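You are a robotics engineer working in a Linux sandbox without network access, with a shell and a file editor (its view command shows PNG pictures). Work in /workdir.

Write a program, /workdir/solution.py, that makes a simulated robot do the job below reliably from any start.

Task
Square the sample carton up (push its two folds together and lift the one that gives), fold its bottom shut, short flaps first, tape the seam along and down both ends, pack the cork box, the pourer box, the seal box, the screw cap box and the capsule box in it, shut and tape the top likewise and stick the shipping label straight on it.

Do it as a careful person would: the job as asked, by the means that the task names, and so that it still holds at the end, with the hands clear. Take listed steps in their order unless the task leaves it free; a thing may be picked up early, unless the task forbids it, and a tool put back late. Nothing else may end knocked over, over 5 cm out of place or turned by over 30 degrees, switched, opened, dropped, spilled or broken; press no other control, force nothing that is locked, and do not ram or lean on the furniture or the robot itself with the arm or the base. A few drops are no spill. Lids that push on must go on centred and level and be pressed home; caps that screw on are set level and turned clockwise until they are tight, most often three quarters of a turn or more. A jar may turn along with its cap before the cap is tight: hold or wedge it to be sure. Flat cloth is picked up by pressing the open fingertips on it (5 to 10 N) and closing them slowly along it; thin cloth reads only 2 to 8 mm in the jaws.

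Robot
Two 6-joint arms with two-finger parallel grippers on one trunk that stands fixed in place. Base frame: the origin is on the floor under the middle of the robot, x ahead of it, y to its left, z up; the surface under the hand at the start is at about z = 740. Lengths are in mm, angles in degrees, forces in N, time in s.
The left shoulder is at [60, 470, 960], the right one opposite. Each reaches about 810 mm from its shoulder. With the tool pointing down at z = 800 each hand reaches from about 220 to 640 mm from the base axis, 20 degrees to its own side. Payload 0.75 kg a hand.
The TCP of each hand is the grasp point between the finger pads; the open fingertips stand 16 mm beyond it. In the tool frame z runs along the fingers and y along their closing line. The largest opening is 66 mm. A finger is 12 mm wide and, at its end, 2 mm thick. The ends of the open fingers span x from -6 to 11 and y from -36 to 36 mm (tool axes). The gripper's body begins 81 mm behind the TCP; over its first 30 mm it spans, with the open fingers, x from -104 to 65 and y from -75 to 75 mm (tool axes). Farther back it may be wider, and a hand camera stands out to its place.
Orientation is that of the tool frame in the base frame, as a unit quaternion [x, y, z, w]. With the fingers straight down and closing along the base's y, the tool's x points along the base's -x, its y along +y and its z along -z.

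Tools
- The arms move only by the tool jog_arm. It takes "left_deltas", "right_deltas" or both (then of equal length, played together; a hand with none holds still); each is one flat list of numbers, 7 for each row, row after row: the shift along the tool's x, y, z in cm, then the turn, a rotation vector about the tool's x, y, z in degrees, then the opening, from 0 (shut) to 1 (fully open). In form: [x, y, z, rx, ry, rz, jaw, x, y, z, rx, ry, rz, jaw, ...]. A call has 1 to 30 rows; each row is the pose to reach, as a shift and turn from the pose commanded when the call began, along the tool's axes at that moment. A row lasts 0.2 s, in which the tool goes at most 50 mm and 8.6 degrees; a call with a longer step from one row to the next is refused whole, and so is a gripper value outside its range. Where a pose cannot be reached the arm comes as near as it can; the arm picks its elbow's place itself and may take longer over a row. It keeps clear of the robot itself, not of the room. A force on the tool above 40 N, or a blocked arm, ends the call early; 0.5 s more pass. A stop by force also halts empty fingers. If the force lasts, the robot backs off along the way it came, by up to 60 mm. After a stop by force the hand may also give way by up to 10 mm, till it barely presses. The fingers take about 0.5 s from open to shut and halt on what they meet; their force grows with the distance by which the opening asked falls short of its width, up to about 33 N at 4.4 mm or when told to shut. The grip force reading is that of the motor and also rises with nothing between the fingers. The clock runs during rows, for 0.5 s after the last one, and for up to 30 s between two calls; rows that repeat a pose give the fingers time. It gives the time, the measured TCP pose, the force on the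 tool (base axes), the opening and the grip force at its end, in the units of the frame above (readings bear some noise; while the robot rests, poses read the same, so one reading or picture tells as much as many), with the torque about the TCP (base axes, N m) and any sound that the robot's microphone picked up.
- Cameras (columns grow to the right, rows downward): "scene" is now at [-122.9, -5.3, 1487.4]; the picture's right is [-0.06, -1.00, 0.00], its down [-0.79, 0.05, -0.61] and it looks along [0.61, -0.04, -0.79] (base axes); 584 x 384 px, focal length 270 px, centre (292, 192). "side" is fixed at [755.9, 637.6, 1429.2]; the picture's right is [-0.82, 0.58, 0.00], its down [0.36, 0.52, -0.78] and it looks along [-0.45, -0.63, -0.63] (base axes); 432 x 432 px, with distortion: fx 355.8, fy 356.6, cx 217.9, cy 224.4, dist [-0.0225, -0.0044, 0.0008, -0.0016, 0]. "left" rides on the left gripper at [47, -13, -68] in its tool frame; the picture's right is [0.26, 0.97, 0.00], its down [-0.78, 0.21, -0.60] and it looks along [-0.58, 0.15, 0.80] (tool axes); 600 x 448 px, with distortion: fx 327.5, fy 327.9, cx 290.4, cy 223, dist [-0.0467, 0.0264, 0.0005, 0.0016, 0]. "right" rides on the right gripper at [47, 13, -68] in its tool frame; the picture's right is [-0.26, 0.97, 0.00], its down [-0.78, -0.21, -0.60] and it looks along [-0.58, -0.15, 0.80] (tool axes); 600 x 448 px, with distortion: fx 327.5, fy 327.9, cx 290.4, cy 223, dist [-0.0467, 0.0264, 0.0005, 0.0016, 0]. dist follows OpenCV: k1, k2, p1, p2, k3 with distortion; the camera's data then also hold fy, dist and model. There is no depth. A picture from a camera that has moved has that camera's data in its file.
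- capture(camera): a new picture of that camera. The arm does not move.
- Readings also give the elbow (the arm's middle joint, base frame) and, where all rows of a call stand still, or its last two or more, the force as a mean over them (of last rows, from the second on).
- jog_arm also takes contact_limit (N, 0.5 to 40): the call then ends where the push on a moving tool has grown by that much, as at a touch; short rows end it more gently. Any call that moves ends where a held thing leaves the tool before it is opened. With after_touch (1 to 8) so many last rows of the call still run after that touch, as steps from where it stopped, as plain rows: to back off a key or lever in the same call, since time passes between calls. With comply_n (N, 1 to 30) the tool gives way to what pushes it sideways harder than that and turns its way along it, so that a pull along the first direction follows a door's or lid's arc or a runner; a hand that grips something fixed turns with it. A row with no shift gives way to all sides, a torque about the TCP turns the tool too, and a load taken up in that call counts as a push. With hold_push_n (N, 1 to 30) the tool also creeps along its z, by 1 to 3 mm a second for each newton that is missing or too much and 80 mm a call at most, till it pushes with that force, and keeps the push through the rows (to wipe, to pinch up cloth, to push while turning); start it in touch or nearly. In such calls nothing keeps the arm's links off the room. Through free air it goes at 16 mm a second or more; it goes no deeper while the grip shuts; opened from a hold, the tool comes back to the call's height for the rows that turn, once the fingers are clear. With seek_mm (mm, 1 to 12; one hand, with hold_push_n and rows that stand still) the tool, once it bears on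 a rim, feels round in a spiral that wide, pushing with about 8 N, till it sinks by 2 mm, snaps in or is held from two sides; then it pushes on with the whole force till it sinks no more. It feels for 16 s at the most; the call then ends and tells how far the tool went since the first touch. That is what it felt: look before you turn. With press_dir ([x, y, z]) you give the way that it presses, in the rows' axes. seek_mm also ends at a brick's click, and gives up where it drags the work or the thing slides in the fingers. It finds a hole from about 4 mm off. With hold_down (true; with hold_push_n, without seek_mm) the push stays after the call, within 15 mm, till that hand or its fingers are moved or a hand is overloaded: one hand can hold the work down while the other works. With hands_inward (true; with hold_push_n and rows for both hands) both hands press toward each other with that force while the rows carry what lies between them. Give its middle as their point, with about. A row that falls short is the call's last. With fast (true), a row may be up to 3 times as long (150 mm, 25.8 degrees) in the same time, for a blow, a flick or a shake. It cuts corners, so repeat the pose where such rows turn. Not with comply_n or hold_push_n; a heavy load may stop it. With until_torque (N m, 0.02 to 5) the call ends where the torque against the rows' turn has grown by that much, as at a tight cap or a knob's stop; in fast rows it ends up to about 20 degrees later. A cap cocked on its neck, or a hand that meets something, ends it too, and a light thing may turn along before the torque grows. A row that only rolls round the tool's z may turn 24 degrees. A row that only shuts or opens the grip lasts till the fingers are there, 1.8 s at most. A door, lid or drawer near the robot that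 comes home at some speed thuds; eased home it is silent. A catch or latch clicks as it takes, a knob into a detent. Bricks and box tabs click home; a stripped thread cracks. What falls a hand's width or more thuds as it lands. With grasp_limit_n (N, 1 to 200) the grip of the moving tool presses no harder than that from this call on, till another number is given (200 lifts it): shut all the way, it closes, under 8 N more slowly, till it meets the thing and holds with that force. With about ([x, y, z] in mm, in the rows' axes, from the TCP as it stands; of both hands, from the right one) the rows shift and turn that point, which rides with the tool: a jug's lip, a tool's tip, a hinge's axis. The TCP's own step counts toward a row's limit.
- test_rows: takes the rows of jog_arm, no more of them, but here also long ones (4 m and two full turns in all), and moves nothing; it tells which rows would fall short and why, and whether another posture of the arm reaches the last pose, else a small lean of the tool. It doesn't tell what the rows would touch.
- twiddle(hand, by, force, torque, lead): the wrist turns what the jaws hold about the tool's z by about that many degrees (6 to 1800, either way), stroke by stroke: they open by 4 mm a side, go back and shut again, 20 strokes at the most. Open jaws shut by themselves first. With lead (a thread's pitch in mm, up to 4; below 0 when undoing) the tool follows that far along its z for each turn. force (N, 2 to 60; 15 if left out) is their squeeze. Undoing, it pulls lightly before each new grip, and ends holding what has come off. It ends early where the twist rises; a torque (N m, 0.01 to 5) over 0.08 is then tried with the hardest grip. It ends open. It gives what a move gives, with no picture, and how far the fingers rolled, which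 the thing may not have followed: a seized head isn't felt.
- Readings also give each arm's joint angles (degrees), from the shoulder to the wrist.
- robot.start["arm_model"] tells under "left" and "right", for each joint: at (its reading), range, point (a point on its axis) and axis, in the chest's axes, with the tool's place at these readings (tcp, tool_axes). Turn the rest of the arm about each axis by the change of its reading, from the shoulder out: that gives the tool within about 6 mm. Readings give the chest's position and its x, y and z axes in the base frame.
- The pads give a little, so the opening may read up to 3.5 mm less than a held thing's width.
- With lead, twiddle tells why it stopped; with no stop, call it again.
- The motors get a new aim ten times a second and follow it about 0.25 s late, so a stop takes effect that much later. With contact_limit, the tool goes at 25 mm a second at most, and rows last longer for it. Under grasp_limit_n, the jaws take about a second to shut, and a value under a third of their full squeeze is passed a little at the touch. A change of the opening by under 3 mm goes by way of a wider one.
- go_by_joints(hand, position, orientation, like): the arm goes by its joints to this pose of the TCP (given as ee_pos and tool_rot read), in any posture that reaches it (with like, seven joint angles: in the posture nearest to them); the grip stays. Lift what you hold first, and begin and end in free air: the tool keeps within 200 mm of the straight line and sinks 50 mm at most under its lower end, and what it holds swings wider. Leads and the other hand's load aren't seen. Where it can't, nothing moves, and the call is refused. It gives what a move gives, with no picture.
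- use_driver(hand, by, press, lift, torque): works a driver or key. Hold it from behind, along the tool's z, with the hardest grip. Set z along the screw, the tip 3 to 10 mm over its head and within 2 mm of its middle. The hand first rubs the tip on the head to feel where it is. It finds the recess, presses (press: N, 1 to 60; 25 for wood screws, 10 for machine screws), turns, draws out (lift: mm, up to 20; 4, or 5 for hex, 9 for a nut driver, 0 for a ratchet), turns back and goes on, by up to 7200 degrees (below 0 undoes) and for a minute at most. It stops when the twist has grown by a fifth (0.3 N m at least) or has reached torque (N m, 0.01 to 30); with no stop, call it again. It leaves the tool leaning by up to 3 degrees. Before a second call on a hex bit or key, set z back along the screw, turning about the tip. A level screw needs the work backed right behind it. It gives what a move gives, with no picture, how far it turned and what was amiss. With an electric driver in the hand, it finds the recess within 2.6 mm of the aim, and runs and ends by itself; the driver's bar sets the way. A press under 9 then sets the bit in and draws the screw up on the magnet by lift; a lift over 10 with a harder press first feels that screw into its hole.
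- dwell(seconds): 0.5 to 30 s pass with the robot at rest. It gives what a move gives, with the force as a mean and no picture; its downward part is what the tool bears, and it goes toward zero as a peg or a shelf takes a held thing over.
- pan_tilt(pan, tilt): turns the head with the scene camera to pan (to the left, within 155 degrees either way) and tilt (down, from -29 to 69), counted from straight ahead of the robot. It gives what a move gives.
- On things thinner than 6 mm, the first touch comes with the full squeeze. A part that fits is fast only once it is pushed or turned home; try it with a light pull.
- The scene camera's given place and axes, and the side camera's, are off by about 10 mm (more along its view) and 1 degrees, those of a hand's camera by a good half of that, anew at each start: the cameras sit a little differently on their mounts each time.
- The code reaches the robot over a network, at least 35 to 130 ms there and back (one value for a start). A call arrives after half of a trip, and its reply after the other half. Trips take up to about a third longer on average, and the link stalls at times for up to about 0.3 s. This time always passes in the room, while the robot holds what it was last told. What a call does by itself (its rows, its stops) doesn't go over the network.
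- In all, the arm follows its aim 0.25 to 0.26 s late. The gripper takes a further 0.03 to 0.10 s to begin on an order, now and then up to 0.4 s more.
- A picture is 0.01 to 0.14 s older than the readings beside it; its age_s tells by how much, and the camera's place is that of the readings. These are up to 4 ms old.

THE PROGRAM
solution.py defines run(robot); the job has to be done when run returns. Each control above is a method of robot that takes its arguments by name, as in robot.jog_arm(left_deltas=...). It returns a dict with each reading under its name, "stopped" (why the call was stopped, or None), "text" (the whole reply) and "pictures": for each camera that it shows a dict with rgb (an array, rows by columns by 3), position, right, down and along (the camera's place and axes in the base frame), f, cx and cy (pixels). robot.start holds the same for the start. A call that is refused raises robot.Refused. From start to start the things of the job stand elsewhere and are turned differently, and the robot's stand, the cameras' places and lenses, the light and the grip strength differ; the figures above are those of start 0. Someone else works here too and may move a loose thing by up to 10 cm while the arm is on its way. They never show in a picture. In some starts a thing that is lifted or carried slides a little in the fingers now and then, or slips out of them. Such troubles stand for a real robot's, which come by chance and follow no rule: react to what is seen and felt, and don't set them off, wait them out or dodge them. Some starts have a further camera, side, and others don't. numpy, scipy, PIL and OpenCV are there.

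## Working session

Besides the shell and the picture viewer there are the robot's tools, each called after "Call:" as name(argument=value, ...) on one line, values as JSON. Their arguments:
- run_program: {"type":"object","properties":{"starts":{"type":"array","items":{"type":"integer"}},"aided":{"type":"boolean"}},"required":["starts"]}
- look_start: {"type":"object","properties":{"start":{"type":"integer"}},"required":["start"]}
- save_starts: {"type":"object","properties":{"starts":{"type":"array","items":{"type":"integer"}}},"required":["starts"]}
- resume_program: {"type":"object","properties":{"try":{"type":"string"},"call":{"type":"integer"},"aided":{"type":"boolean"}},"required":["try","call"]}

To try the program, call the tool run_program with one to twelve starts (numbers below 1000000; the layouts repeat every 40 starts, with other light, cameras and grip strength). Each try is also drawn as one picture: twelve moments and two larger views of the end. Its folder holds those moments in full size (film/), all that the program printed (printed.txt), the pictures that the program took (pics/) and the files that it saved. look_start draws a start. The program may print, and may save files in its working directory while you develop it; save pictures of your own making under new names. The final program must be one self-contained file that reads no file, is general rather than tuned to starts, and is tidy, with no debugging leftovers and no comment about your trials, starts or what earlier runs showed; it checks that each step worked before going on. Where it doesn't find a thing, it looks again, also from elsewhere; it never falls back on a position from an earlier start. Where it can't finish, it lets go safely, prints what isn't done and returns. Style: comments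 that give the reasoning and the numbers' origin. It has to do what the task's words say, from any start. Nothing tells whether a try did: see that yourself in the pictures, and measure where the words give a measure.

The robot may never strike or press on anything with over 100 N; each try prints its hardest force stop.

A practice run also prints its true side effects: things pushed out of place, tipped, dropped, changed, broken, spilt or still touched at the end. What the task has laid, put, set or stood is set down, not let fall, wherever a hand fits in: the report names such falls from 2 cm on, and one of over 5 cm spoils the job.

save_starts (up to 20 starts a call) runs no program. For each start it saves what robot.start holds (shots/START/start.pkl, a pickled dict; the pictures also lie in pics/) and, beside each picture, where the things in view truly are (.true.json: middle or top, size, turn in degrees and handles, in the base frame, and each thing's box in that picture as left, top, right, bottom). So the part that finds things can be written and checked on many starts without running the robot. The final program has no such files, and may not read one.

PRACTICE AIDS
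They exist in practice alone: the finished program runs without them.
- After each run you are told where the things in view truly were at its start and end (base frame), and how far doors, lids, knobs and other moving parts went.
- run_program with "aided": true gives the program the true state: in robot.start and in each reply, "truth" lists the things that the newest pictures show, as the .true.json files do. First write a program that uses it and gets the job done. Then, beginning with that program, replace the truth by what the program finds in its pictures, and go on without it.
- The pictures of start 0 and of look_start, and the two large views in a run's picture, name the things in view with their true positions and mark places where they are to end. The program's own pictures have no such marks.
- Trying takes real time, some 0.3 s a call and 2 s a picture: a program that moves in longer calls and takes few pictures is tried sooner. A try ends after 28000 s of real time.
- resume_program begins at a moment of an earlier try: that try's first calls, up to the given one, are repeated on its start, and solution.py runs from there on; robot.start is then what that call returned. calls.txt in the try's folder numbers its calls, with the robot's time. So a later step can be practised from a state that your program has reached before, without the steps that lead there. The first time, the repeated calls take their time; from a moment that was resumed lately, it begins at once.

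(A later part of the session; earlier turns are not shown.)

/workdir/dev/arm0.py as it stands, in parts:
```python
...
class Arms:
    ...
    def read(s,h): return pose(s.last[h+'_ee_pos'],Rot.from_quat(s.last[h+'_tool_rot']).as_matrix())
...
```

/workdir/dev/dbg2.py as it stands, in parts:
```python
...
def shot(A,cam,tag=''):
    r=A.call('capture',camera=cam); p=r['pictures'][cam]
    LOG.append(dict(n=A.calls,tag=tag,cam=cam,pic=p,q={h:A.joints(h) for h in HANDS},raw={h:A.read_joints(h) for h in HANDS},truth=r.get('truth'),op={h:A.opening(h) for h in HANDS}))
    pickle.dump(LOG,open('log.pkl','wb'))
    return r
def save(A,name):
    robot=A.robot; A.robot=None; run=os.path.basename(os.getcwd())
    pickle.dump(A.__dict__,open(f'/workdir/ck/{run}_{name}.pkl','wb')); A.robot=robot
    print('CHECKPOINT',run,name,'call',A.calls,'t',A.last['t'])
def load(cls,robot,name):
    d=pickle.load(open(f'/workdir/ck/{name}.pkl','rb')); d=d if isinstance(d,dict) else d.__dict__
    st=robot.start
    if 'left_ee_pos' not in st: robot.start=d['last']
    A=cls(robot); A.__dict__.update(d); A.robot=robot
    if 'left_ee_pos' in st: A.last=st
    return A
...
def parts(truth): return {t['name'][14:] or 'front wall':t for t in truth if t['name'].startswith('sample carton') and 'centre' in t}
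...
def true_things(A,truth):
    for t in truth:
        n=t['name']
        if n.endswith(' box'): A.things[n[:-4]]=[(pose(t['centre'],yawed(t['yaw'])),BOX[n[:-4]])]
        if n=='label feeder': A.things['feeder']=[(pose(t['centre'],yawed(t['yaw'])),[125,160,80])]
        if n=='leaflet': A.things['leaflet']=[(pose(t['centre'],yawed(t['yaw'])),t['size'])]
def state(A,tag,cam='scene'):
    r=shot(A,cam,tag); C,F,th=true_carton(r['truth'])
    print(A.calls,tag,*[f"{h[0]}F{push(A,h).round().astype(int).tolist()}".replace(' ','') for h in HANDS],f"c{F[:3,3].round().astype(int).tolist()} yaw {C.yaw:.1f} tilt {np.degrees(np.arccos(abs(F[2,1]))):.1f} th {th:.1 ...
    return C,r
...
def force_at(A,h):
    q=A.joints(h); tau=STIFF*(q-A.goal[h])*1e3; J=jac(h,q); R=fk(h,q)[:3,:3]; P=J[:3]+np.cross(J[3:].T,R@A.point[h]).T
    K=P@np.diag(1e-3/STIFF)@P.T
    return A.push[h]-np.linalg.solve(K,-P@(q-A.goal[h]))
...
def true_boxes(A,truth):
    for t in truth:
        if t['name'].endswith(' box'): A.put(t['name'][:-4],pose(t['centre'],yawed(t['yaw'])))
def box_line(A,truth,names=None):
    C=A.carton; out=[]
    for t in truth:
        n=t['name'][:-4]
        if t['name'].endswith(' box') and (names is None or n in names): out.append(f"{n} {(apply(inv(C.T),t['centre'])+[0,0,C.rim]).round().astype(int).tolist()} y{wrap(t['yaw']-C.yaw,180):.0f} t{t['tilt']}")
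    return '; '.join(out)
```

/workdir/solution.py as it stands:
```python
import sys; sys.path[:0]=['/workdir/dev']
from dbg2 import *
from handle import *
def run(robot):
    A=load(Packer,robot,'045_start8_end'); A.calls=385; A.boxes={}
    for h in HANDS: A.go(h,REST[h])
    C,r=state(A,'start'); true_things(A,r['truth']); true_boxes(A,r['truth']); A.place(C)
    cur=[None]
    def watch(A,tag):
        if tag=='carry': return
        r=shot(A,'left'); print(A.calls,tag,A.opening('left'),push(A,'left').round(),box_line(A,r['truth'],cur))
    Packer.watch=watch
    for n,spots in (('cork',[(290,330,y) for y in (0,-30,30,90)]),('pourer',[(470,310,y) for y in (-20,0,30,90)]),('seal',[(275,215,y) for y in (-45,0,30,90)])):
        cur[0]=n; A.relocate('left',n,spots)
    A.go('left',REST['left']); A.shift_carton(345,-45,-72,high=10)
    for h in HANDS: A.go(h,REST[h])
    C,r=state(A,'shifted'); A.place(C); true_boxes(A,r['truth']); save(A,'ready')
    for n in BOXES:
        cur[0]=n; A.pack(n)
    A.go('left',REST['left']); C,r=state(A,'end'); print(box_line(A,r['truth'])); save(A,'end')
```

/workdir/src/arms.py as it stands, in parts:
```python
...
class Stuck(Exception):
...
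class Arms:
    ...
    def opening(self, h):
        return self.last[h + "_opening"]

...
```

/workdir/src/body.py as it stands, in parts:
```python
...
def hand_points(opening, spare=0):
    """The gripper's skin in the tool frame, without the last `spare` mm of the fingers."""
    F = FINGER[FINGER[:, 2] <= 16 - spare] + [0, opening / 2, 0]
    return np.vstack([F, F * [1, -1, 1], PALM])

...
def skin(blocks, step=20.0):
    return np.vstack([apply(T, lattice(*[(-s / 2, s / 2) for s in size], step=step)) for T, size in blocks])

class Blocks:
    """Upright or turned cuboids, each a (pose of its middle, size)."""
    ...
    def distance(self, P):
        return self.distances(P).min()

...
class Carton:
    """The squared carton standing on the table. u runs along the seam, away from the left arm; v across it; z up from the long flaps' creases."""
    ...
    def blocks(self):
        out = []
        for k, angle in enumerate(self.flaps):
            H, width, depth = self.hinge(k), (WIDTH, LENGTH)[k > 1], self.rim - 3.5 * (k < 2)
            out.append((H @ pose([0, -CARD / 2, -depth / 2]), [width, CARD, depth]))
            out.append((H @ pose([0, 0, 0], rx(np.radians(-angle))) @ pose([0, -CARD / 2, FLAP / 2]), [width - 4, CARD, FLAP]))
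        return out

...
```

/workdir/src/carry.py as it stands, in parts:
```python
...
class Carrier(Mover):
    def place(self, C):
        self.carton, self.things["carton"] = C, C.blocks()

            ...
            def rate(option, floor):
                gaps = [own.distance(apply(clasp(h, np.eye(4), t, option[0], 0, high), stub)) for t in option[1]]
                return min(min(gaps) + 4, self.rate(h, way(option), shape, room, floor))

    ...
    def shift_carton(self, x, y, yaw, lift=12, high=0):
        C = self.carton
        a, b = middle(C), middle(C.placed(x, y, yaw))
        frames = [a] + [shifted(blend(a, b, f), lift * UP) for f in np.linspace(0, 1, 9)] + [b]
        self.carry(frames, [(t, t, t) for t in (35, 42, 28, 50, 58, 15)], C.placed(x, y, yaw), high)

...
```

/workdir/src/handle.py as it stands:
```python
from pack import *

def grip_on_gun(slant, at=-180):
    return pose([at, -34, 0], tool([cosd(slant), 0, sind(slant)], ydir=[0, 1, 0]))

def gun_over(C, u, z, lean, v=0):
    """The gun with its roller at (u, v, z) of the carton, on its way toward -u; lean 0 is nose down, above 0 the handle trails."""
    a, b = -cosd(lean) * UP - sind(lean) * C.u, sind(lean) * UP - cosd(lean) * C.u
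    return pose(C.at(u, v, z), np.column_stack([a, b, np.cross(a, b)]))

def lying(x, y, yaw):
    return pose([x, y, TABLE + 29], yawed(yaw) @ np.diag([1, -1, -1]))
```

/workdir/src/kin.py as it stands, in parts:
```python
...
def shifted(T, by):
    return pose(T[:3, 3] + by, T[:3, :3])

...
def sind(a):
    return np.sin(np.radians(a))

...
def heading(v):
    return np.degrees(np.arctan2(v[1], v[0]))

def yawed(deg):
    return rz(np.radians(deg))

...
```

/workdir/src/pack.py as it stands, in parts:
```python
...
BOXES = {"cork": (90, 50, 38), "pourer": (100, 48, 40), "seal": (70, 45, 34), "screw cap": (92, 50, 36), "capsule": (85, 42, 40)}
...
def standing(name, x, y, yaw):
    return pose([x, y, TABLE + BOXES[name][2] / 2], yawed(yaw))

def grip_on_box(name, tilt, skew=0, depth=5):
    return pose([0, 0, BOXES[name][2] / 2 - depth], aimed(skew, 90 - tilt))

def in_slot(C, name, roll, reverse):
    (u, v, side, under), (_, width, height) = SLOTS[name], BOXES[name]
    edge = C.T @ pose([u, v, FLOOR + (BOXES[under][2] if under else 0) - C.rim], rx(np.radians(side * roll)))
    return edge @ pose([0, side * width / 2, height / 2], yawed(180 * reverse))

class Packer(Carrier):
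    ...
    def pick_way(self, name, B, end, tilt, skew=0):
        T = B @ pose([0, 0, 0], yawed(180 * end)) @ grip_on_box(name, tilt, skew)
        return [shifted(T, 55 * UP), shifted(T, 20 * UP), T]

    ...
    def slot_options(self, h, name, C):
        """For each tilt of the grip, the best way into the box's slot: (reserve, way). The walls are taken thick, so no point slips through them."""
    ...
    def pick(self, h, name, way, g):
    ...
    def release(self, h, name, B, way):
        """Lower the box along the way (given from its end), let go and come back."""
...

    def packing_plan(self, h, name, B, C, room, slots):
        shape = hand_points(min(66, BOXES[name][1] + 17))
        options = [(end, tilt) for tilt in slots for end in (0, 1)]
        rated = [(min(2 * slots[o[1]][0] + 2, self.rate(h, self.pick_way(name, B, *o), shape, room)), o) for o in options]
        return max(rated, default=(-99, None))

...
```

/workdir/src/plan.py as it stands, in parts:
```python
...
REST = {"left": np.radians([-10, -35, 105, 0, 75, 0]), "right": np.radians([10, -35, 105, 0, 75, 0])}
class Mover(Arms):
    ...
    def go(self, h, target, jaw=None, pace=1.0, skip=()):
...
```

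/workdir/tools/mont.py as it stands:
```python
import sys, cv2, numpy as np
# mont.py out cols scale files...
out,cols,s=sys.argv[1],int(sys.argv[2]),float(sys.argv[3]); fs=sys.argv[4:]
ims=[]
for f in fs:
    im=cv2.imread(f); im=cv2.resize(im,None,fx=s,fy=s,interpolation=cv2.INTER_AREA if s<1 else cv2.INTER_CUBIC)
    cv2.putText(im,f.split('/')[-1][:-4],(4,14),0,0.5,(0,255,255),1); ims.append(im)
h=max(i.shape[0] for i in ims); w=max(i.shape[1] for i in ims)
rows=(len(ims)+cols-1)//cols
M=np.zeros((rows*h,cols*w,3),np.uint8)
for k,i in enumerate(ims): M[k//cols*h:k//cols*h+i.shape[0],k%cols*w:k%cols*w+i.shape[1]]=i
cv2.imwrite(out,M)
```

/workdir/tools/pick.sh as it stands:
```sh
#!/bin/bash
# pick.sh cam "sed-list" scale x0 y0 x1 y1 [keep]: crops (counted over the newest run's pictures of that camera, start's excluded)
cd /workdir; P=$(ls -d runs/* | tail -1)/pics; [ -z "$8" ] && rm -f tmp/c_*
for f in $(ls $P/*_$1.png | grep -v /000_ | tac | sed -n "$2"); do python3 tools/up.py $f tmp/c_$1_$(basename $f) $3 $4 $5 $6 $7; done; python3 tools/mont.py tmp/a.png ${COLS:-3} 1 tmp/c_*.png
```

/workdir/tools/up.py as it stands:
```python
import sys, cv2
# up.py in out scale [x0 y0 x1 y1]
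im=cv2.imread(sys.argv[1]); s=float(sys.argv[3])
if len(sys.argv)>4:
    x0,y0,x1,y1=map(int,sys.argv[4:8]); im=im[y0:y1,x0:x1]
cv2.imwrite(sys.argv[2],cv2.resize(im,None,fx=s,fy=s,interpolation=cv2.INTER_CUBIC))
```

Call:
resume_program(try="045_start8", call=385, aided=true)

```text
start 8: the program crashed; ended at 505 s after 3 calls; force stops 0; side effects: none; picture: runs/046_start8/film.png
truly, at the start (base frame, mm): sample carton middle [445.0, -165.0, 742.0], turned -90.0 degrees; cork box middle [326.0, 32.0, 759.0], turned -162.0 degrees; sample carton inside top [400.0, -165.0, 828.0], turned -90.0 degrees; pourer box middle [420.0, 50.0, 760.0], turned -93.0 degrees; seal box middle [342.0, 160.0, 757.0], turned -141.0 degrees; screw cap box middle [372.0, 253.0, 758.0], turned -11.0 degrees; capsule box middle [498.0, 204.0, 760.0], turned -21.0 degrees; shipping label middle [605.0, 60.0, 815.0], turned -90.0 degrees; sample carton left bottom flap middle [355.0, -130.0, 749.0], turned to 0.0 degrees (shut 90.0, open 0.0); sample carton front bottom flap middle [351.0, -165.0, 742.0], turned to 0.0 degrees (shut 90.0, open 0.0); sample carton left wall middle [445.0, -130.0, 749.0], turned to 2.0 degrees (shut 90.0, open 0.0); sample carton left top flap middle [535.0, -130.0, 749.0], turned to 0.0 degrees (shut 90.0, open 0.0); sample carton back bottom flap middle [351.0, -335.0, 752.0], turned to 0.0 degrees (shut 90.0, open 0.0); sample carton front top flap middle [539.0, -165.0, 742.0], turned to 0.0 degrees (shut 90.0, open 0.0); sample carton back wall middle [445.0, -335.0, 752.0], turned to 178.0 degrees (shut 90.0, open 0.0); sample carton right bottom flap middle [355.0, -370.0, 745.0], turned to -0.0 degrees (shut 90.0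, open 0.0)
truly, at the end (base frame, mm): sample carton middle [449.0, -97.0, 794.0], turned -83.0 degrees; cork box middle [322.0, 53.0, 759.0], turned -155.0 degrees; pourer box middle [424.0, 78.0, 760.0], turned -90.0 degrees; seal box middle [342.0, 160.0, 757.0], turned -141.0 degrees; screw cap box middle [372.0, 253.0, 758.0], turned -11.0 degrees; capsule box middle [498.0, 204.0, 760.0], turned -21.0 degrees; shipping label middle [605.0, 60.0, 815.0], turned -90.0 degrees; sample carton right top flap middle [378.0, -230.0, 883.0], turned to -0.0 degrees (shut 90.0, open 0.0); sample carton back top flap middle [277.0, -121.0, 886.0], turned to 1.4 degrees (shut 90.0, open 0.0); sample carton right wall middle [378.0, -230.0, 793.0], turned to 89.6 degrees (shut 90.0, open 0.0)
truly, parts that move: sample carton left bottom flap turns from 90 (shut) to 0 (open) degrees: 0 at the start, 0 to 89.8 on the way, 89.7 at the end; sample carton front bottom flap turns from 90 (shut) to 0 (open) degrees: 0 at the start, 0 to 89.5 on the way, 89.5 at the end; sample carton left wall turns from 90 (shut) to 0 (open) degrees: 2 at the start, 2 to 89.6 on the way, 89.6 at the end; sample carton left top flap turns from 90 (shut) to 0 (open) degrees: 0 at the start, 0 to 0.1 on the way, 0.1 at the end; sample carton back bottom flap turns from 90 (shut) to 0 (open) degrees: 0 at the start, 0 to 90.1 on the way, 90 at the end; sample carton front top flap turns from 90 (shut) to 0 (open) degrees: 0 at the start, -1.4 to 0 on the way, -1.4 at the end; sample carton back wall turns from 90 (shut) to 0 (open) degrees: 178 at the start, 90.4 to 178 on the way, 90.4 at the end; sample carton right bottom flap turns from 90 (shut) to 0 (open) degrees: -0 at the start, -0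 to 89.8 on the way, 89.7 at the end
388 start lF[1,3,0] rF[0,2,0] c[363, -109, 793] yaw -82.6 tilt 0.5 th 89.6 [0, 0, 1, 0]
  plan take the box (1, 0) -3.5
Traceback (most recent call last):
  File "solution.py", line 14, in run
    cur[0]=n; A.relocate('left',n,spots)
              ~~~~~~~~~~^^^^^^^^^^^^^^^^
  File "/workdir/src/pack.py", line 96, in relocate
    end, tilt = self.choose("take the box", grips, lambda o, floor: self.rate(h, self.pick_way(name, B, *o), shape, room, floor), 8)
                ~~~~~~~~~~~^^^^^^^^^^^^^^^^^^^^^^^^^^^^^^^^^^^^^^^^^^^^^^^^^^^^^^^^^^^^^^^^^^^^^^^^^^^^^^^^^^^^^^^^^^^^^^^^^^^^^^^^^
  File "/workdir/src/plan.py", line 63, in choose
    raise Stuck(f"no way to {what}")
arms.Stuck: no way to take the box
```

```bash
cd /workdir && sed -i "s/^    for h in HANDS: A.go(h,REST\[h\])\n    C,r=state(A,'start')/XX/" solution.py && python3 - <<'E'
s=open('/workdir/solution.py').read()
s=s.replace("""    for h in HANDS: A.go(h,REST[h])
    C,r=state(A,'start')""","""    A.shift_carton(370,-200,-75,high=12)
    for h in HANDS: A.go(h,REST[h])
    C,r=state(A,'start')""")
open('/workdir/solution.py','w').write(s)
E
```

```text
(no output)
```

Call:
resume_program(try="045_start8", call=385, aided=true)

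```text
start 8: the program crashed; ended at 659 s after 88 calls; force stops 0; side effects: none; picture: runs/047_start8/film.png
truly, at the start (base frame, mm): sample carton middle [445.0, -165.0, 742.0], turned -90.0 degrees; cork box middle [326.0, 32.0, 759.0], turned -162.0 degrees; sample carton inside top [400.0, -165.0, 828.0], turned -90.0 degrees; pourer box middle [420.0, 50.0, 760.0], turned -93.0 degrees; seal box middle [342.0, 160.0, 757.0], turned -141.0 degrees; screw cap box middle [372.0, 253.0, 758.0], turned -11.0 degrees; capsule box middle [498.0, 204.0, 760.0], turned -21.0 degrees; shipping label middle [605.0, 60.0, 815.0], turned -90.0 degrees; sample carton left bottom flap middle [355.0, -130.0, 749.0], turned to 0.0 degrees (shut 90.0, open 0.0); sample carton front bottom flap middle [351.0, -165.0, 742.0], turned to 0.0 degrees (shut 90.0, open 0.0); sample carton left wall middle [445.0, -130.0, 749.0], turned to 2.0 degrees (shut 90.0, open 0.0); sample carton left top flap middle [535.0, -130.0, 749.0], turned to 0.0 degrees (shut 90.0, open 0.0); sample carton back bottom flap middle [351.0, -335.0, 752.0], turned to 0.0 degrees (shut 90.0, open 0.0); sample carton front top flap middle [539.0, -165.0, 742.0], turned to 0.0 degrees (shut 90.0, open 0.0); sample carton back wall middle [445.0, -335.0, 752.0], turned to 178.0 degrees (shut 90.0, open 0.0); sample carton right bottom flap middle [355.0, -370.0, 745.0], turned to -0.0 degrees (shut 90.0, open 0.0)
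truly, at the end (base frame, mm): sample carton middle [436.0, -24.0, 792.0], turned -73.0 degrees; cork box middle [386.0, -107.0, 767.0], turned 117.0 degrees; pourer box middle [469.0, 312.0, 760.0], turned -19.0 degrees; seal box middle [271.0, 213.0, 757.0], turned -1.0 degrees; screw cap box middle [356.0, 248.0, 758.0], turned -10.0 degrees; capsule box middle [498.0, 204.0, 760.0], turned -21.0 degrees; shipping label middle [605.0, 60.0, 815.0], turned -90.0 degrees; sample carton left wall middle [317.0, 67.0, 793.0], turned to 89.5 degrees (shut 90.0, open 0.0); sample carton left top flap middle [318.0, 67.0, 883.0], turned to 0.1 degrees (shut 90.0, open 0.0); label feeder middle [631.0, 60.0, 777.0], turned -90.0 degrees; sample carton left bottom flap middle [329.0, 25.0, 746.0], turned to 89.7 degrees (shut 90.0, open 0.0); sample carton front top flap middle [437.0, -23.0, 886.0], turned to -1.4 degrees (shut 90.0, open 0.0); sample carton front bottom flap middle [394.0, -36.0, 742.0], turned to 89.5 degrees (shut 90.0, open 0.0); sample carton right top flap middle [390.0, -167.0, 883.0], turned to -1.4 degrees (shut 90.0, open 0.0); sample carton back wall middle [270.0, -76.0, 794.0], turned to 90.5 degrees (shut 90.0, open 0.0); sample carton back top flap middle [272.0, -75.0, 888.0], turned to 1.4 degrees (shut 90.0, open 0.0)
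truly, parts that move: sample carton left bottom flap turns from 90 (shut) to 0 (open) degrees: 0 at the start, 0 to 89.7 on the way, 89.7 at the end; sample carton front bottom flap turns from 90 (shut) to 0 (open) degrees: 0 at the start, 0 to 89.5 on the way, 89.5 at the end; sample carton left wall turns from 90 (shut) to 0 (open) degrees: 2 at the start, 2 to 89.6 on the way, 89.5 at the end; sample carton left top flap turns from 90 (shut) to 0 (open) degrees: 0 at the start, 0 to 0.1 on the way, 0.1 at the end; sample carton back bottom flap turns from 90 (shut) to 0 (open) degrees: 0 at the start, 0 to 90 on the way, 89.9 at the end; sample carton front top flap turns from 90 (shut) to 0 (open) degrees: 0 at the start, -1.4 to 0 on the way, -1.4 at the end; sample carton back wall turns from 90 (shut) to 0 (open) degrees: 178 at the start, 90.4 to 178 on the way, 90.5 at the end; sample carton right bottom flap turns from 90 (shut) to 0 (open) degrees: -0 at the start, -0 to 89.7 on the way, 89.7 at the end
.  3.] pourer [-471, 219, 20] y57 t0
425 free 56.4 [-0.  0. -1.] pourer [-471, 219, 20] y57 t0
  plan take the box (0, 0) 10.0
  plan set the box down (array([[  1.,  -0.,   0., 275.],
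       [  0.,   1.,   0., 215.],
       [  0.,   0.,   1., 757.],
       [  0.,   0.,   0.,   1.]]), 0) 10.0
430 gripped 43.1 [ 0. -1. -1.] seal [-357, 58, 17] y-65 t0
432 lifted 43.1 [-0. -0. -0.] seal [-358, 57, 72] y-65 t0
435 over 43.1 [-0.  0.  1.] seal [-427, 3, 73] y76 t1
437 down 43.4 [-4. -2.  5.] seal [-423, -2, 24] y75 t33
440 free 53.3 [ 0. -0. -2.] seal [-424, 3, 17] y75 t0
  plan carry the carton (180, (42, 42, 42)) 10.5
  plan carry the carton (0, (35, 35, 35)) 30.7
/workdir/dev/dbg2.py:42: UserWarning: Optimal rotation is not uniquely or poorly defined for the given sets of vectors.
  R=Rot.align_vectors(b-b.mean(0),a-a.mean(0))[0].as_matrix()
450 shifted lF[-1,4,0] rF[-2,-2,0] c[364, -62, 769] yaw -61.7 tilt 22.9 th 90.0 [0, 0, 0, 0]
CHECKPOINT 047_start8 ready call 450 t 618.7
  pack cork 2.9092570892039555 1 33 5.103048727195831 (0, 0, 12)
456 gripped 48.0 [-1. -1.  2.] cork [-385, 118, 19] y62 t0
458 lifted 48.0 [-2. -1.  1.] cork [-387, 118, 74] y62 t1
464 over 48.0 [-0.  1. -1.] cork [68, -1, 234] y-0 t12
466 down 48.0 [-7. 13.  8.] cork [46, -2, 36] y-0 t17
469 free 58.0 [-4.  7. -0.] cork [50, -1, 27] y-1 t1
  pack pourer -0.7492394234222927 0 33 2.7485614527298594 (0, 0, 12)
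Traceback (most recent call last):
  File "solution.py", line 20, in run
    cur[0]=n; A.pack(n)
              ~~~~~~^^^
  File "/workdir/src/pack.py", line 90, in pack
    self.pick(h, name, self.pick_way(name, B, end, tilt), grip_on_box(name, tilt))
    ~~~~~~~~~^^^^^^^^^^^^^^^^^^^^^^^^^^^^^^^^^^^^^^^^^^^^^^^^^^^^^^^^^^^^^^^^^^^^^
  File "/workdir/src/pack.py", line 55, in pick
    if self.move(**{h: way[1:]}, step=14):
       ~~~~~~~~~^^^^^^^^^^^^^^^^^^^^^^^^^
  File "/workdir/src/arms.py", line 128, in move
    return self.play(self.line(ways, step, deg) if ways else {}, jaws, hold, **opts)
                     ~~~~~~~~~^^^^^^^^^^^^^^^^^
  File "/workdir/src/arms.py", line 120, in line
    raise Stuck(f"the {h} hand cannot reach {T[:3, 3].round()} {np.degrees(q[h]).round()}")
arms.Stuck: the left hand cannot reach [469. 312. 795.] [-22.  20. 125.  43.   2. -45.]
```

```bash
cd /workdir && grep -v "^ *\[\|^  File\|^  *~" runs/047_start8/printed.txt | head -30 | cut -c1-200; cat >> dev/dbg2.py <<'E'
def standing_carton(truth):
    t=[t for t in truth if t['name']=='sample carton'][0]; up=t['centre'][2]<835; p=parts(truth)
    c=np.array(t['centre'])+yawed(t['yaw'])[:,1]*(-88.1 if up else 88.1); end='top' if up else 'bottom'
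    names=['left','right']+(['back','front'] if up else ['front','back'])
    return Carton(c[0],c[1],t['yaw'],UPRIGHT if up else BOTTOM_UP,[p.get(f'{n} {end} flap',{}).get('now',-0.4) for n in names]),t
def stand(A,tag,cam='scene'):
    r=shot(A,cam,tag); C,t=standing_carton(r['truth'])
    print(A.calls,tag,*[f"{h[0]}F{force_at(A,h).round().astype(int).tolist()}".replace(' ','') for h in HANDS],f"c({C.x:.0f},{C.y:.0f}) yaw {C.yaw:.0f} tilt {t['tilt']}",np.round(C.flaps).astype(int).tolist())
    return C,r
E
tools/pick.sh left '9,13p' 0.7 0 0 600 448
```

```text
  plan carry the carton (0, (35, 35, 35)) 12.9
  plan carry the carton (0, (35, 35, 35)) 30.0
393 start lF[-4,2,-1] rF[-1,-2,1] c[373, -199, 793] yaw -75.7 tilt 0.7 th 89.6 [0, 0, 1, -1]
  plan take the box (0, 0) 14.0
  plan set the box down (array([[  1.,  -0.,   0., 290.],
398 gripped 48.0 [ 1. -2. -1.] cork [-257, 12, 19] y-79 t0
400 lifted 48.0 [-1. -0.  1.] cork [-257, 11, 74] y-79 t0
404 over 48.0 [ 1.  0. -1.] cork [-536, 46, 72] y76 t1
406 down 48.4 [-1.  2.  4.] cork [-536, 46, 19] y77 t0
409 free 58.3 [-0.  2. -2.] cork [-536, 46, 19] y77 t0
  plan take the box (0, 0) 16.0
  plan set the box down (array([[  0.9,   0.3,   0. , 470. ],
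413 gripped 46.2 [ 2. -2. -1.] pourer [-256, 117, 20] y-14 t0
415 lifted 46.2 [ 3. -4. -2.] pourer [-254, 116, 77] y-14 t0
420 over 46.2 [-2.  1.  1.] pourer [-472, 218, 74] y57 t0
422 down 46.2 [-2.  1.  3.] pourer [-471, 219, 20] y57 t0
425 free 56.4 [-0.  0. -1.] pourer [-471, 219, 20] y57 t0
  plan take the box (0, 0) 10.0
  plan set the box down (array([[  1.,  -0.,   0., 275.],
430 gripped 43.1 [ 0. -1. -1.] seal [-357, 58, 17] y-65 t0
432 lifted 43.1 [-0. -0. -0.] seal [-358, 57, 72] y-65 t0
435 over 43.1 [-0.  0.  1.] seal [-427, 3, 73] y76 t1
437 down 43.4 [-4. -2.  5.] seal [-423, -2, 24] y75 t33
440 free 53.3 [ 0. -0. -2.] seal [-424, 3, 17] y75 t0
  plan carry the carton (180, (42, 42, 42)) 10.5
  plan carry the carton (0, (35, 35, 35)) 30.7
/workdir/dev/dbg2.py:42: UserWarning: Optimal rotation is not uniquely or poorly defined for the given sets of vectors.
  R=Rot.align_vectors(b-b.mean(0),a-a.mean(0))[0].as_matrix()
450 shifted lF[-1,4,0] rF[-2,-2,0] c[364, -62, 769] yaw -61.7 tilt 22.9 th 90.0 [0, 0, 0, 0]
CHECKPOINT 047_start8 ready call 450 t 618.7
```

View /workdir/tmp/a.png

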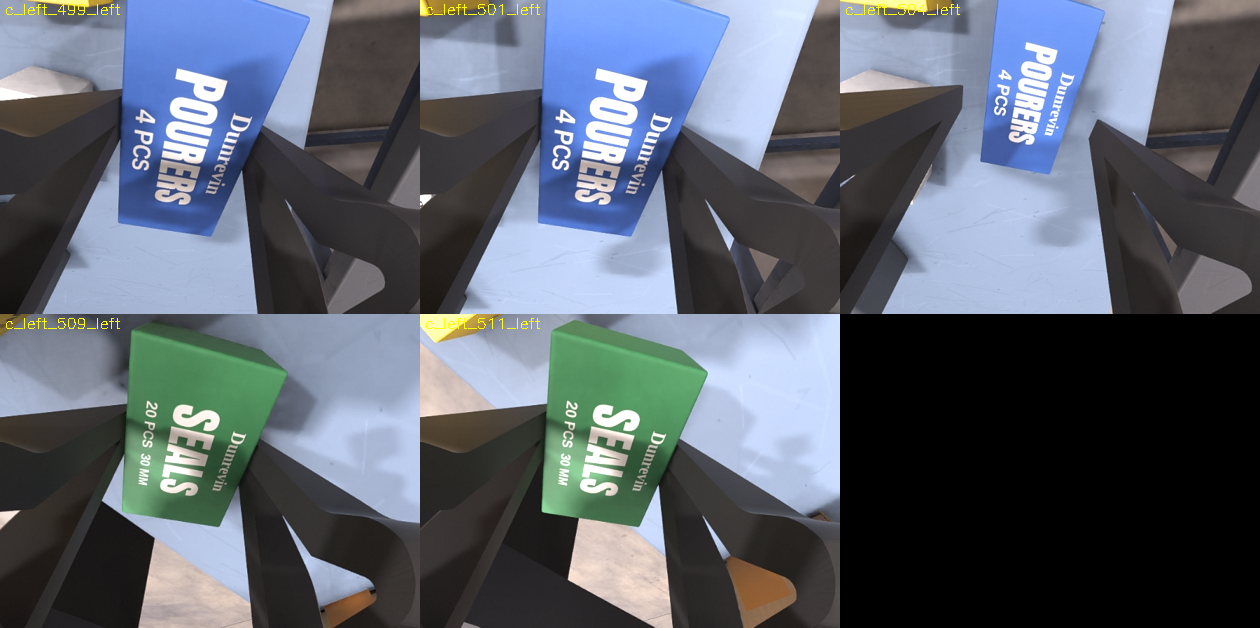

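```bash
cd /workdir && python3 - <<'E'
import pickle
for d in pickle.load(open('runs/047_start8/log.pkl','rb')):
    print(d['n'],d['tag'],[(t['name'][:5],t['centre'],t['yaw'],t['tilt']) for t in d['truth'] if t['name'][:3] in('scr','sea')])
E
```

```text
393 start [('seal ', [342.0, 160.0, 757.0], -141.0, 0), ('screw', [372.0, 253.0, 758.0], -11.0, 0)]
398  [('seal ', [342.0, 160.0, 757.0], -141.0, 0), ('screw', [372.0, 253.0, 758.0], -11.0, 0)]
400  [('seal ', [342.0, 160.0, 757.0], -141.0, 0), ('screw', [372.0, 253.0, 758.0], -11.0, 0)]
404  [('seal ', [342.0, 160.0, 757.0], -141.0, 0), ('screw', [372.0, 253.0, 758.0], -11.0, 0)]
406  [('seal ', [342.0, 160.0, 757.0], -141.0, 0), ('screw', [372.0, 253.0, 758.0], -11.0, 0)]
409  [('seal ', [342.0, 160.0, 757.0], -141.0, 0), ('screw', [372.0, 253.0, 758.0], -11.0, 0)]
413  [('seal ', [342.0, 160.0, 757.0], -141.0, 0), ('screw', [372.0, 253.0, 758.0], -11.0, 0)]
415  [('seal ', [342.0, 160.0, 757.0], -141.0, 0), ('screw', [372.0, 253.0, 758.0], -11.0, 0)]
420  [('seal ', [342.0, 160.0, 757.0], -141.0, 0), ('screw', [372.0, 253.0, 758.0], -11.0, 0)]
422  [('seal ', [342.0, 160.0, 757.0], -141.0, 0), ('screw', [372.0, 253.0, 758.0], -11.0, 0)]
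425  [('seal ', [342.0, 160.0, 757.0], -141.0, 0), ('screw', [372.0, 253.0, 758.0], -11.0, 0)]
430  [('seal ', [341.0, 161.0, 757.0], -141.0, 0), ('screw', [342.0, 250.0, 758.0], -11.0, 0)]
432  [('seal ', [340.0, 162.0, 812.0], -141.0, 0), ('screw', [342.0, 250.0, 758.0], -11.0, 0)]
435  [('seal ', [270.0, 216.0, 813.0], 0.0, 1), ('screw', [342.0, 250.0, 758.0], -11.0, 0)]
437  [('seal ', [267.0, 211.0, 764.0], -1.0, 33), ('screw', [355.0, 248.0, 758.0], -10.0, 0)]
440  [('seal ', [271.0, 213.0, 757.0], -1.0, 0), ('screw', [356.0, 248.0, 758.0], -10.0, 0)]
450 shifted [('seal ', [271.0, 213.0, 757.0], -1.0, 0), ('screw', [356.0, 248.0, 758.0], -10.0, 0)]
456  [('seal ', [271.0, 213.0, 757.0], -1.0, 0), ('screw', [356.0, 248.0, 758.0], -10.0, 0)]
458  [('seal ', [271.0, 213.0, 757.0], -1.0, 0), ('screw', [356.0, 248.0, 758.0], -10.0, 0)]
464  [('seal ', [271.0, 213.0, 757.0], -1.0, 0), ('screw', [356.0, 248.0, 758.0], -10.0, 0)]
466  [('seal ', [271.0, 213.0, 757.0], -1.0, 0), ('screw', [356.0, 248.0, 758.0], -10.0, 0)]
469  [('seal ', [271.0, 213.0, 757.0], -1.0, 0), ('screw', [356.0, 248.0, 758.0], -10.0, 0)]
```

```bash
cd /workdir
python3 - <<'E'
s=open('src/pack.py').read()
a=s.index('    def packing_plan')
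s=s[:a]+'''    def best_pick(self, h, name, B, grips, room, enough):
        shape, best = hand_points(min(66, BOXES[name][1] + 17)), (-99, None)
        for grip in grips:
            value = self.rate(h, self.pick_way(name, B, *grip), shape, room, best[0])
            best = max(best, (value, grip), key=lambda pair: pair[0])
            if value >= enough:
                break
        return best

    def slot_plan(self, h, name, C):
        """The hand's tilt in the slot, its way there, and the grips that suit it: up to 12 degrees off, as the box may land on one end."""
        rated = self.slot_options(h, name, C)
        if not rated:
            raise Stuck(f"the {name} box cannot be reached into the carton")
        tilt = max(rated, key=lambda t: rated[t][0])
        return tilt, rated[tilt][1], [(end, tilt + off) for off in (0, -6, 6, -12, 12) for end in (0, 1)]

    def pack(self, name):
        C, h = self.carton, "left"
        tilt, way, grips = self.slot_plan(h, name, C)
        value, grip = self.best_pick(h, name, self.boxes[name], grips, self.room([name]), 8)
        if value < 3:
            self.stage(name, C)
            value, grip = self.best_pick(h, name, self.boxes[name], grips, self.room([name]), 8)
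        print("  pack", name, value, grip, tilt)
        self.pick(h, name, self.pick_way(name, self.boxes[name], *grip), grip_on_box(name, grip[1]))
        dip = BOXES[name][0] / 2 * sind(abs(grip[1] - tilt))
        self.release(h, name, in_slot(C, name, 0, 0), [shifted(T, dip * UP) for T in way])

    def stage(self, name, C, keep_out=()):
        """Set a box where it is out of the way and can later be taken into the carton standing as C."""
        h, size = "left", BOXES[name]
        room, later = self.room([name]), self.room([name], carton=C.blocks())
        taken = Blocks([b for n, blocks in self.things.items() if n != name for b in blocks] + list(keep_out))
        final = self.slot_plan(h, name, C)[2][:2]
        value, grip = self.best_pick(h, name, self.boxes[name], [(end, tilt) for tilt in (0, 15, -15, 30, -30, 42, 52) for end in (0, 1)], room, 8)
        if value < -2:
            raise Stuck(f"the {name} box cannot be taken")
        here, best = self.boxes[name][:3, 3], (-99, None)
        spots = [standing(name, x, y, yaw) for x in range(240, 600, 20) for y in range(100, 420, 20) for yaw in range(0, 180, 30)]
        for S in sorted(spots, key=lambda S: np.linalg.norm(S[:2, 3] - [400, 300])):
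            outline = skin([(S, size)], 25)
            value = min(taken.distance(outline) - 14, self.on_table(outline))
            if value > max(best[0], 0):
                value = min(value, self.best_pick(h, name, S, final, later, 10)[0])
            if value > max(best[0], 0):
                setting, down = self.best_pick(h, name, S, [(0, grip[1]), (1, grip[1])], room, 10)
                best = max(best, (min(value, setting), (S, down)), key=lambda pair: pair[0])
            if best[0] >= 9:
                break
        if best[0] < 0:
            raise Stuck(f"no room for the {name} box")
        S, down = best[1]
        print("  stage", name, grip, S[:2, 3], round(heading(S[:3, 0])), best[0])
        self.pick(h, name, self.pick_way(name, self.boxes[name], *grip), grip_on_box(name, grip[1]))
        self.release(h, name, S, [shifted(T, UP) for T in self.pick_way(name, S, *down)[::-1]])

    def on_table(self, P):
        return min(P[:, 0].min() - 240, 375 - P[:, 1].max())
'''
open('src/pack.py','w').write(s)
E
cat > solution.py <<'E'
import sys; sys.path[:0]=['/workdir/dev']
from dbg2 import *
from handle import *
def run(robot):
    A=load(Packer,robot,'047_start8_ready'); A.calls=450
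    C,r=stand(A,'start'); true_things(A,r['truth']); true_boxes(A,r['truth']); A.place(C)
    cur=[None]
    def watch(A,tag):
        if tag in('carry','gripped'): return
        r=shot(A,'left'); print(A.calls,tag,A.opening('left'),force_at(A,'left').round(),box_line(A,r['truth'],cur))
    Packer.watch=watch
    for n in BOXES:
        cur[0]=n; A.pack(n); C,r=stand(A,n); A.place(C); true_boxes(A,r['truth'])
    A.go('left',REST['left']); C,r=stand(A,'end'); print(box_line(A,r['truth'])); save(A,'end')
E
```

```text
(no output)
```

Call:
resume_program(try="047_start8", call=450, aided=true)

```text
start 8: the program ran to its end; ended at 778 s after 107 calls; force stops 0; side effects: none; picture: runs/048_start8/film.png
truly, at the start (base frame, mm): sample carton middle [445.0, -165.0, 742.0], turned -90.0 degrees; cork box middle [326.0, 32.0, 759.0], turned -162.0 degrees; sample carton inside top [400.0, -165.0, 828.0], turned -90.0 degrees; pourer box middle [420.0, 50.0, 760.0], turned -93.0 degrees; seal box middle [342.0, 160.0, 757.0], turned -141.0 degrees; screw cap box middle [372.0, 253.0, 758.0], turned -11.0 degrees; capsule box middle [498.0, 204.0, 760.0], turned -21.0 degrees; shipping label middle [605.0, 60.0, 815.0], turned -90.0 degrees; sample carton left bottom flap middle [355.0, -130.0, 749.0], turned to 0.0 degrees (shut 90.0, open 0.0); sample carton front bottom flap middle [351.0, -165.0, 742.0], turned to 0.0 degrees (shut 90.0, open 0.0); sample carton left wall middle [445.0, -130.0, 749.0], turned to 2.0 degrees (shut 90.0, open 0.0); sample carton left top flap middle [535.0, -130.0, 749.0], turned to 0.0 degrees (shut 90.0, open 0.0); sample carton back bottom flap middle [351.0, -335.0, 752.0], turned to 0.0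 degrees (shut 90.0, open 0.0); sample carton front top flap middle [539.0, -165.0, 742.0], turned to 0.0 degrees (shut 90.0, open 0.0); sample carton back wall middle [445.0, -335.0, 752.0], turned to 178.0 degrees (shut 90.0, open 0.0); sample carton right bottom flap middle [355.0, -370.0, 745.0], turned to -0.0 degrees (shut 90.0, open 0.0)
truly, at the end (base frame, mm): sample carton middle [432.0, -14.0, 794.0], turned -73.0 degrees; cork box middle [357.0, -92.0, 767.0], turned 108.0 degrees; sample carton inside top [349.0, -40.0, 748.0], turned -73.0 degrees; pourer box middle [363.0, -92.0, 806.0], turned -73.0 degrees; seal box middle [370.0, 24.0, 765.0], turned -73.0 degrees; screw cap box middle [301.0, 0.0, 765.0], turned -74.0 degrees; capsule box middle [306.0, 4.0, 804.0], turned -74.0 degrees; shipping label middle [605.0, 60.0, 815.0], turned -90.0 degrees; sample carton right top flap middle [384.0, -157.0, 883.0], turned to -0.0 degrees (shut 90.0, open 0.0)
truly, parts that move: sample carton left bottom flap turns from 90 (shut) to 0 (open) degrees: 0 at the start, 0 to 89.7 on the way, 89.7 at the end; sample carton front bottom flap turns from 90 (shut) to 0 (open) degrees: 0 at the start, 0 to 89.5 on the way, 89.5 at the end; sample carton left wall turns from 90 (shut) to 0 (open) degrees: 2 at the start, 2 to 89.6 on the way, 89.5 at the end; sample carton left top flap turns from 90 (shut) to 0 (open) degrees: 0 at the start, -1.4 to 0.1 on the way, -1.4 at the end; sample carton back bottom flap turns from 90 (shut) to 0 (open) degrees: 0 at the start, 0 to 90 on the way, 89.9 at the end; sample carton front top flap turns from 90 (shut) to 0 (open) degrees: 0 at the start, -1.4 to 0 on the way, -1.3 at the end; sample carton back wall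 turns from 90 (shut) to 0 (open) degrees: 178 at the start, 90.4 to 178 on the way, 90.5 at the end; sample carton right bottom flap turns from 90 (shut) to 0 (open) degrees: -0 at the start, -0 to 89.7 on the way, 89.7 at the end
451 start lF[0,0,0] rF[-1,0,0] c(349,-43) yaw -73 tilt 90 [0, 0, 0, 0]
  pack cork 8.259934984202259 (1, 21) 33
459 lifted 48.0 [-0.  1.  5.] cork [-380, 47, 75] y74 t0
464 over 48.0 [ 0. -1. -0.] cork [77, -1, 246] y0 t25
466 down 48.0 [-2.  3.  2.] cork [49, -6, 32] y0 t12
469 free 58.3 [-1.  1. -1.] cork [53, -6, 27] y1 t1
470 cork lF[-1,1,-1] rF[-2,-1,2] c(349,-43) yaw -73 tilt 90 [0, 0, 1, -1]
  stage pourer (0, 0) [400. 340.] 0 11.0
478 lifted 46.2 [ 0. -1.  1.] pourer [-305, 216, 77] y54 t0
480 over 46.2 [-0.  0. -0.] pourer [-356, 156, 75] y73 t1
482 down 46.2 [-0.  0.  1.] pourer [-354, 157, 21] y73 t1
485 free 56.1 [ 0. -0. -1.] pourer [-354, 157, 20] y73 t0
  pack pourer 12.877261448720997 (0, 40) 40
490 lifted 46.2 [-1. -0.  1.] pourer [-353, 159, 78] y73 t0
495 over 46.2 [ 0.  0. -0.] pourer [53, 0, 233] y0 t1
497 down 46.2 [0. 0. 0.] pourer [54, -1, 71] y0 t0
500 free 56.1 [-0.  1. -1.] pourer [54, -1, 66] y0 t1
501 pourer lF[0,1,-1] rF[-2,-1,2] c(349,-43) yaw -73 tilt 90 [0, 0, 1, -1]
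  pack seal 9.599018496294661 (0, -8) -8
507 lifted 43.1 [-0. -0.  1.] seal [-267, -2, 73] y72 t1
512 over 43.1 [ 0. -1.  0.] seal [-5, 41, 249] y0 t36
514 down 43.1 [-1.  1.  0.] seal [-53, 41, 33] y0 t27
517 free 53.0 [-1.  0. -2.] seal [-54, 40, 24] y0 t1
518 seal lF[-1,0,-2] rF[-2,-1,2] c(349,-43) yaw -73 tilt 90 [0, 0, 1, -1]
  pack screw cap 12.000000000000227 (0, 0) 0
526 lifted 48.0 [-1. -0.  3.] screw cap [-275, 92, 73] y63 t0
530 over 48.0 [ 0. -0. -0.] screw cap [-27, -28, 237] y0 t19
532 down 48.0 [-1.  1.  1.] screw cap [-51, -32, 31] y0 t15
535 free 58.0 [-1.  0. -3.] screw cap [-55, -33, 25] y-1 t1
536 screw cap lF[-1,0,-3] rF[-2,-1,2] c(348,-40) yaw -73 tilt 90 [-1, 0, 1, -1]
  pack capsule 16.0 (0, 0) 0
544 lifted 40.3 [-0. -0.  1.] capsule [-190, 214, 76] y52 t0
549 over 40.3 [-0.  0. -0.] capsule [-28, -26, 235] y0 t19
551 down 40.3 [-1.  2.  1.] capsule [-53, -24, 70] y0 t14
554 free 50.2 [-1.  1. -1.] capsule [-54, -27, 64] y-1 t1
555 capsule lF[-1,1,-1] rF[-2,-1,2] c(348,-40) yaw -73 tilt 90 [-1, 0, 1, -1]
557 end lF[0,0,0] rF[-2,-1,2] c(348,-40) yaw -73 tilt 90 [0, 0, 0, 0]
cork [53, -6, 27] y1 t1; pourer [54, -1, 66] y0 t1; seal [-54, 40, 25] y0 t1; screw cap [-52, -33, 25] y-1 t1; capsule [-54, -27, 64] y-1 t1
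CHECKPOINT 048_start8 end call 557 t 778.0
```

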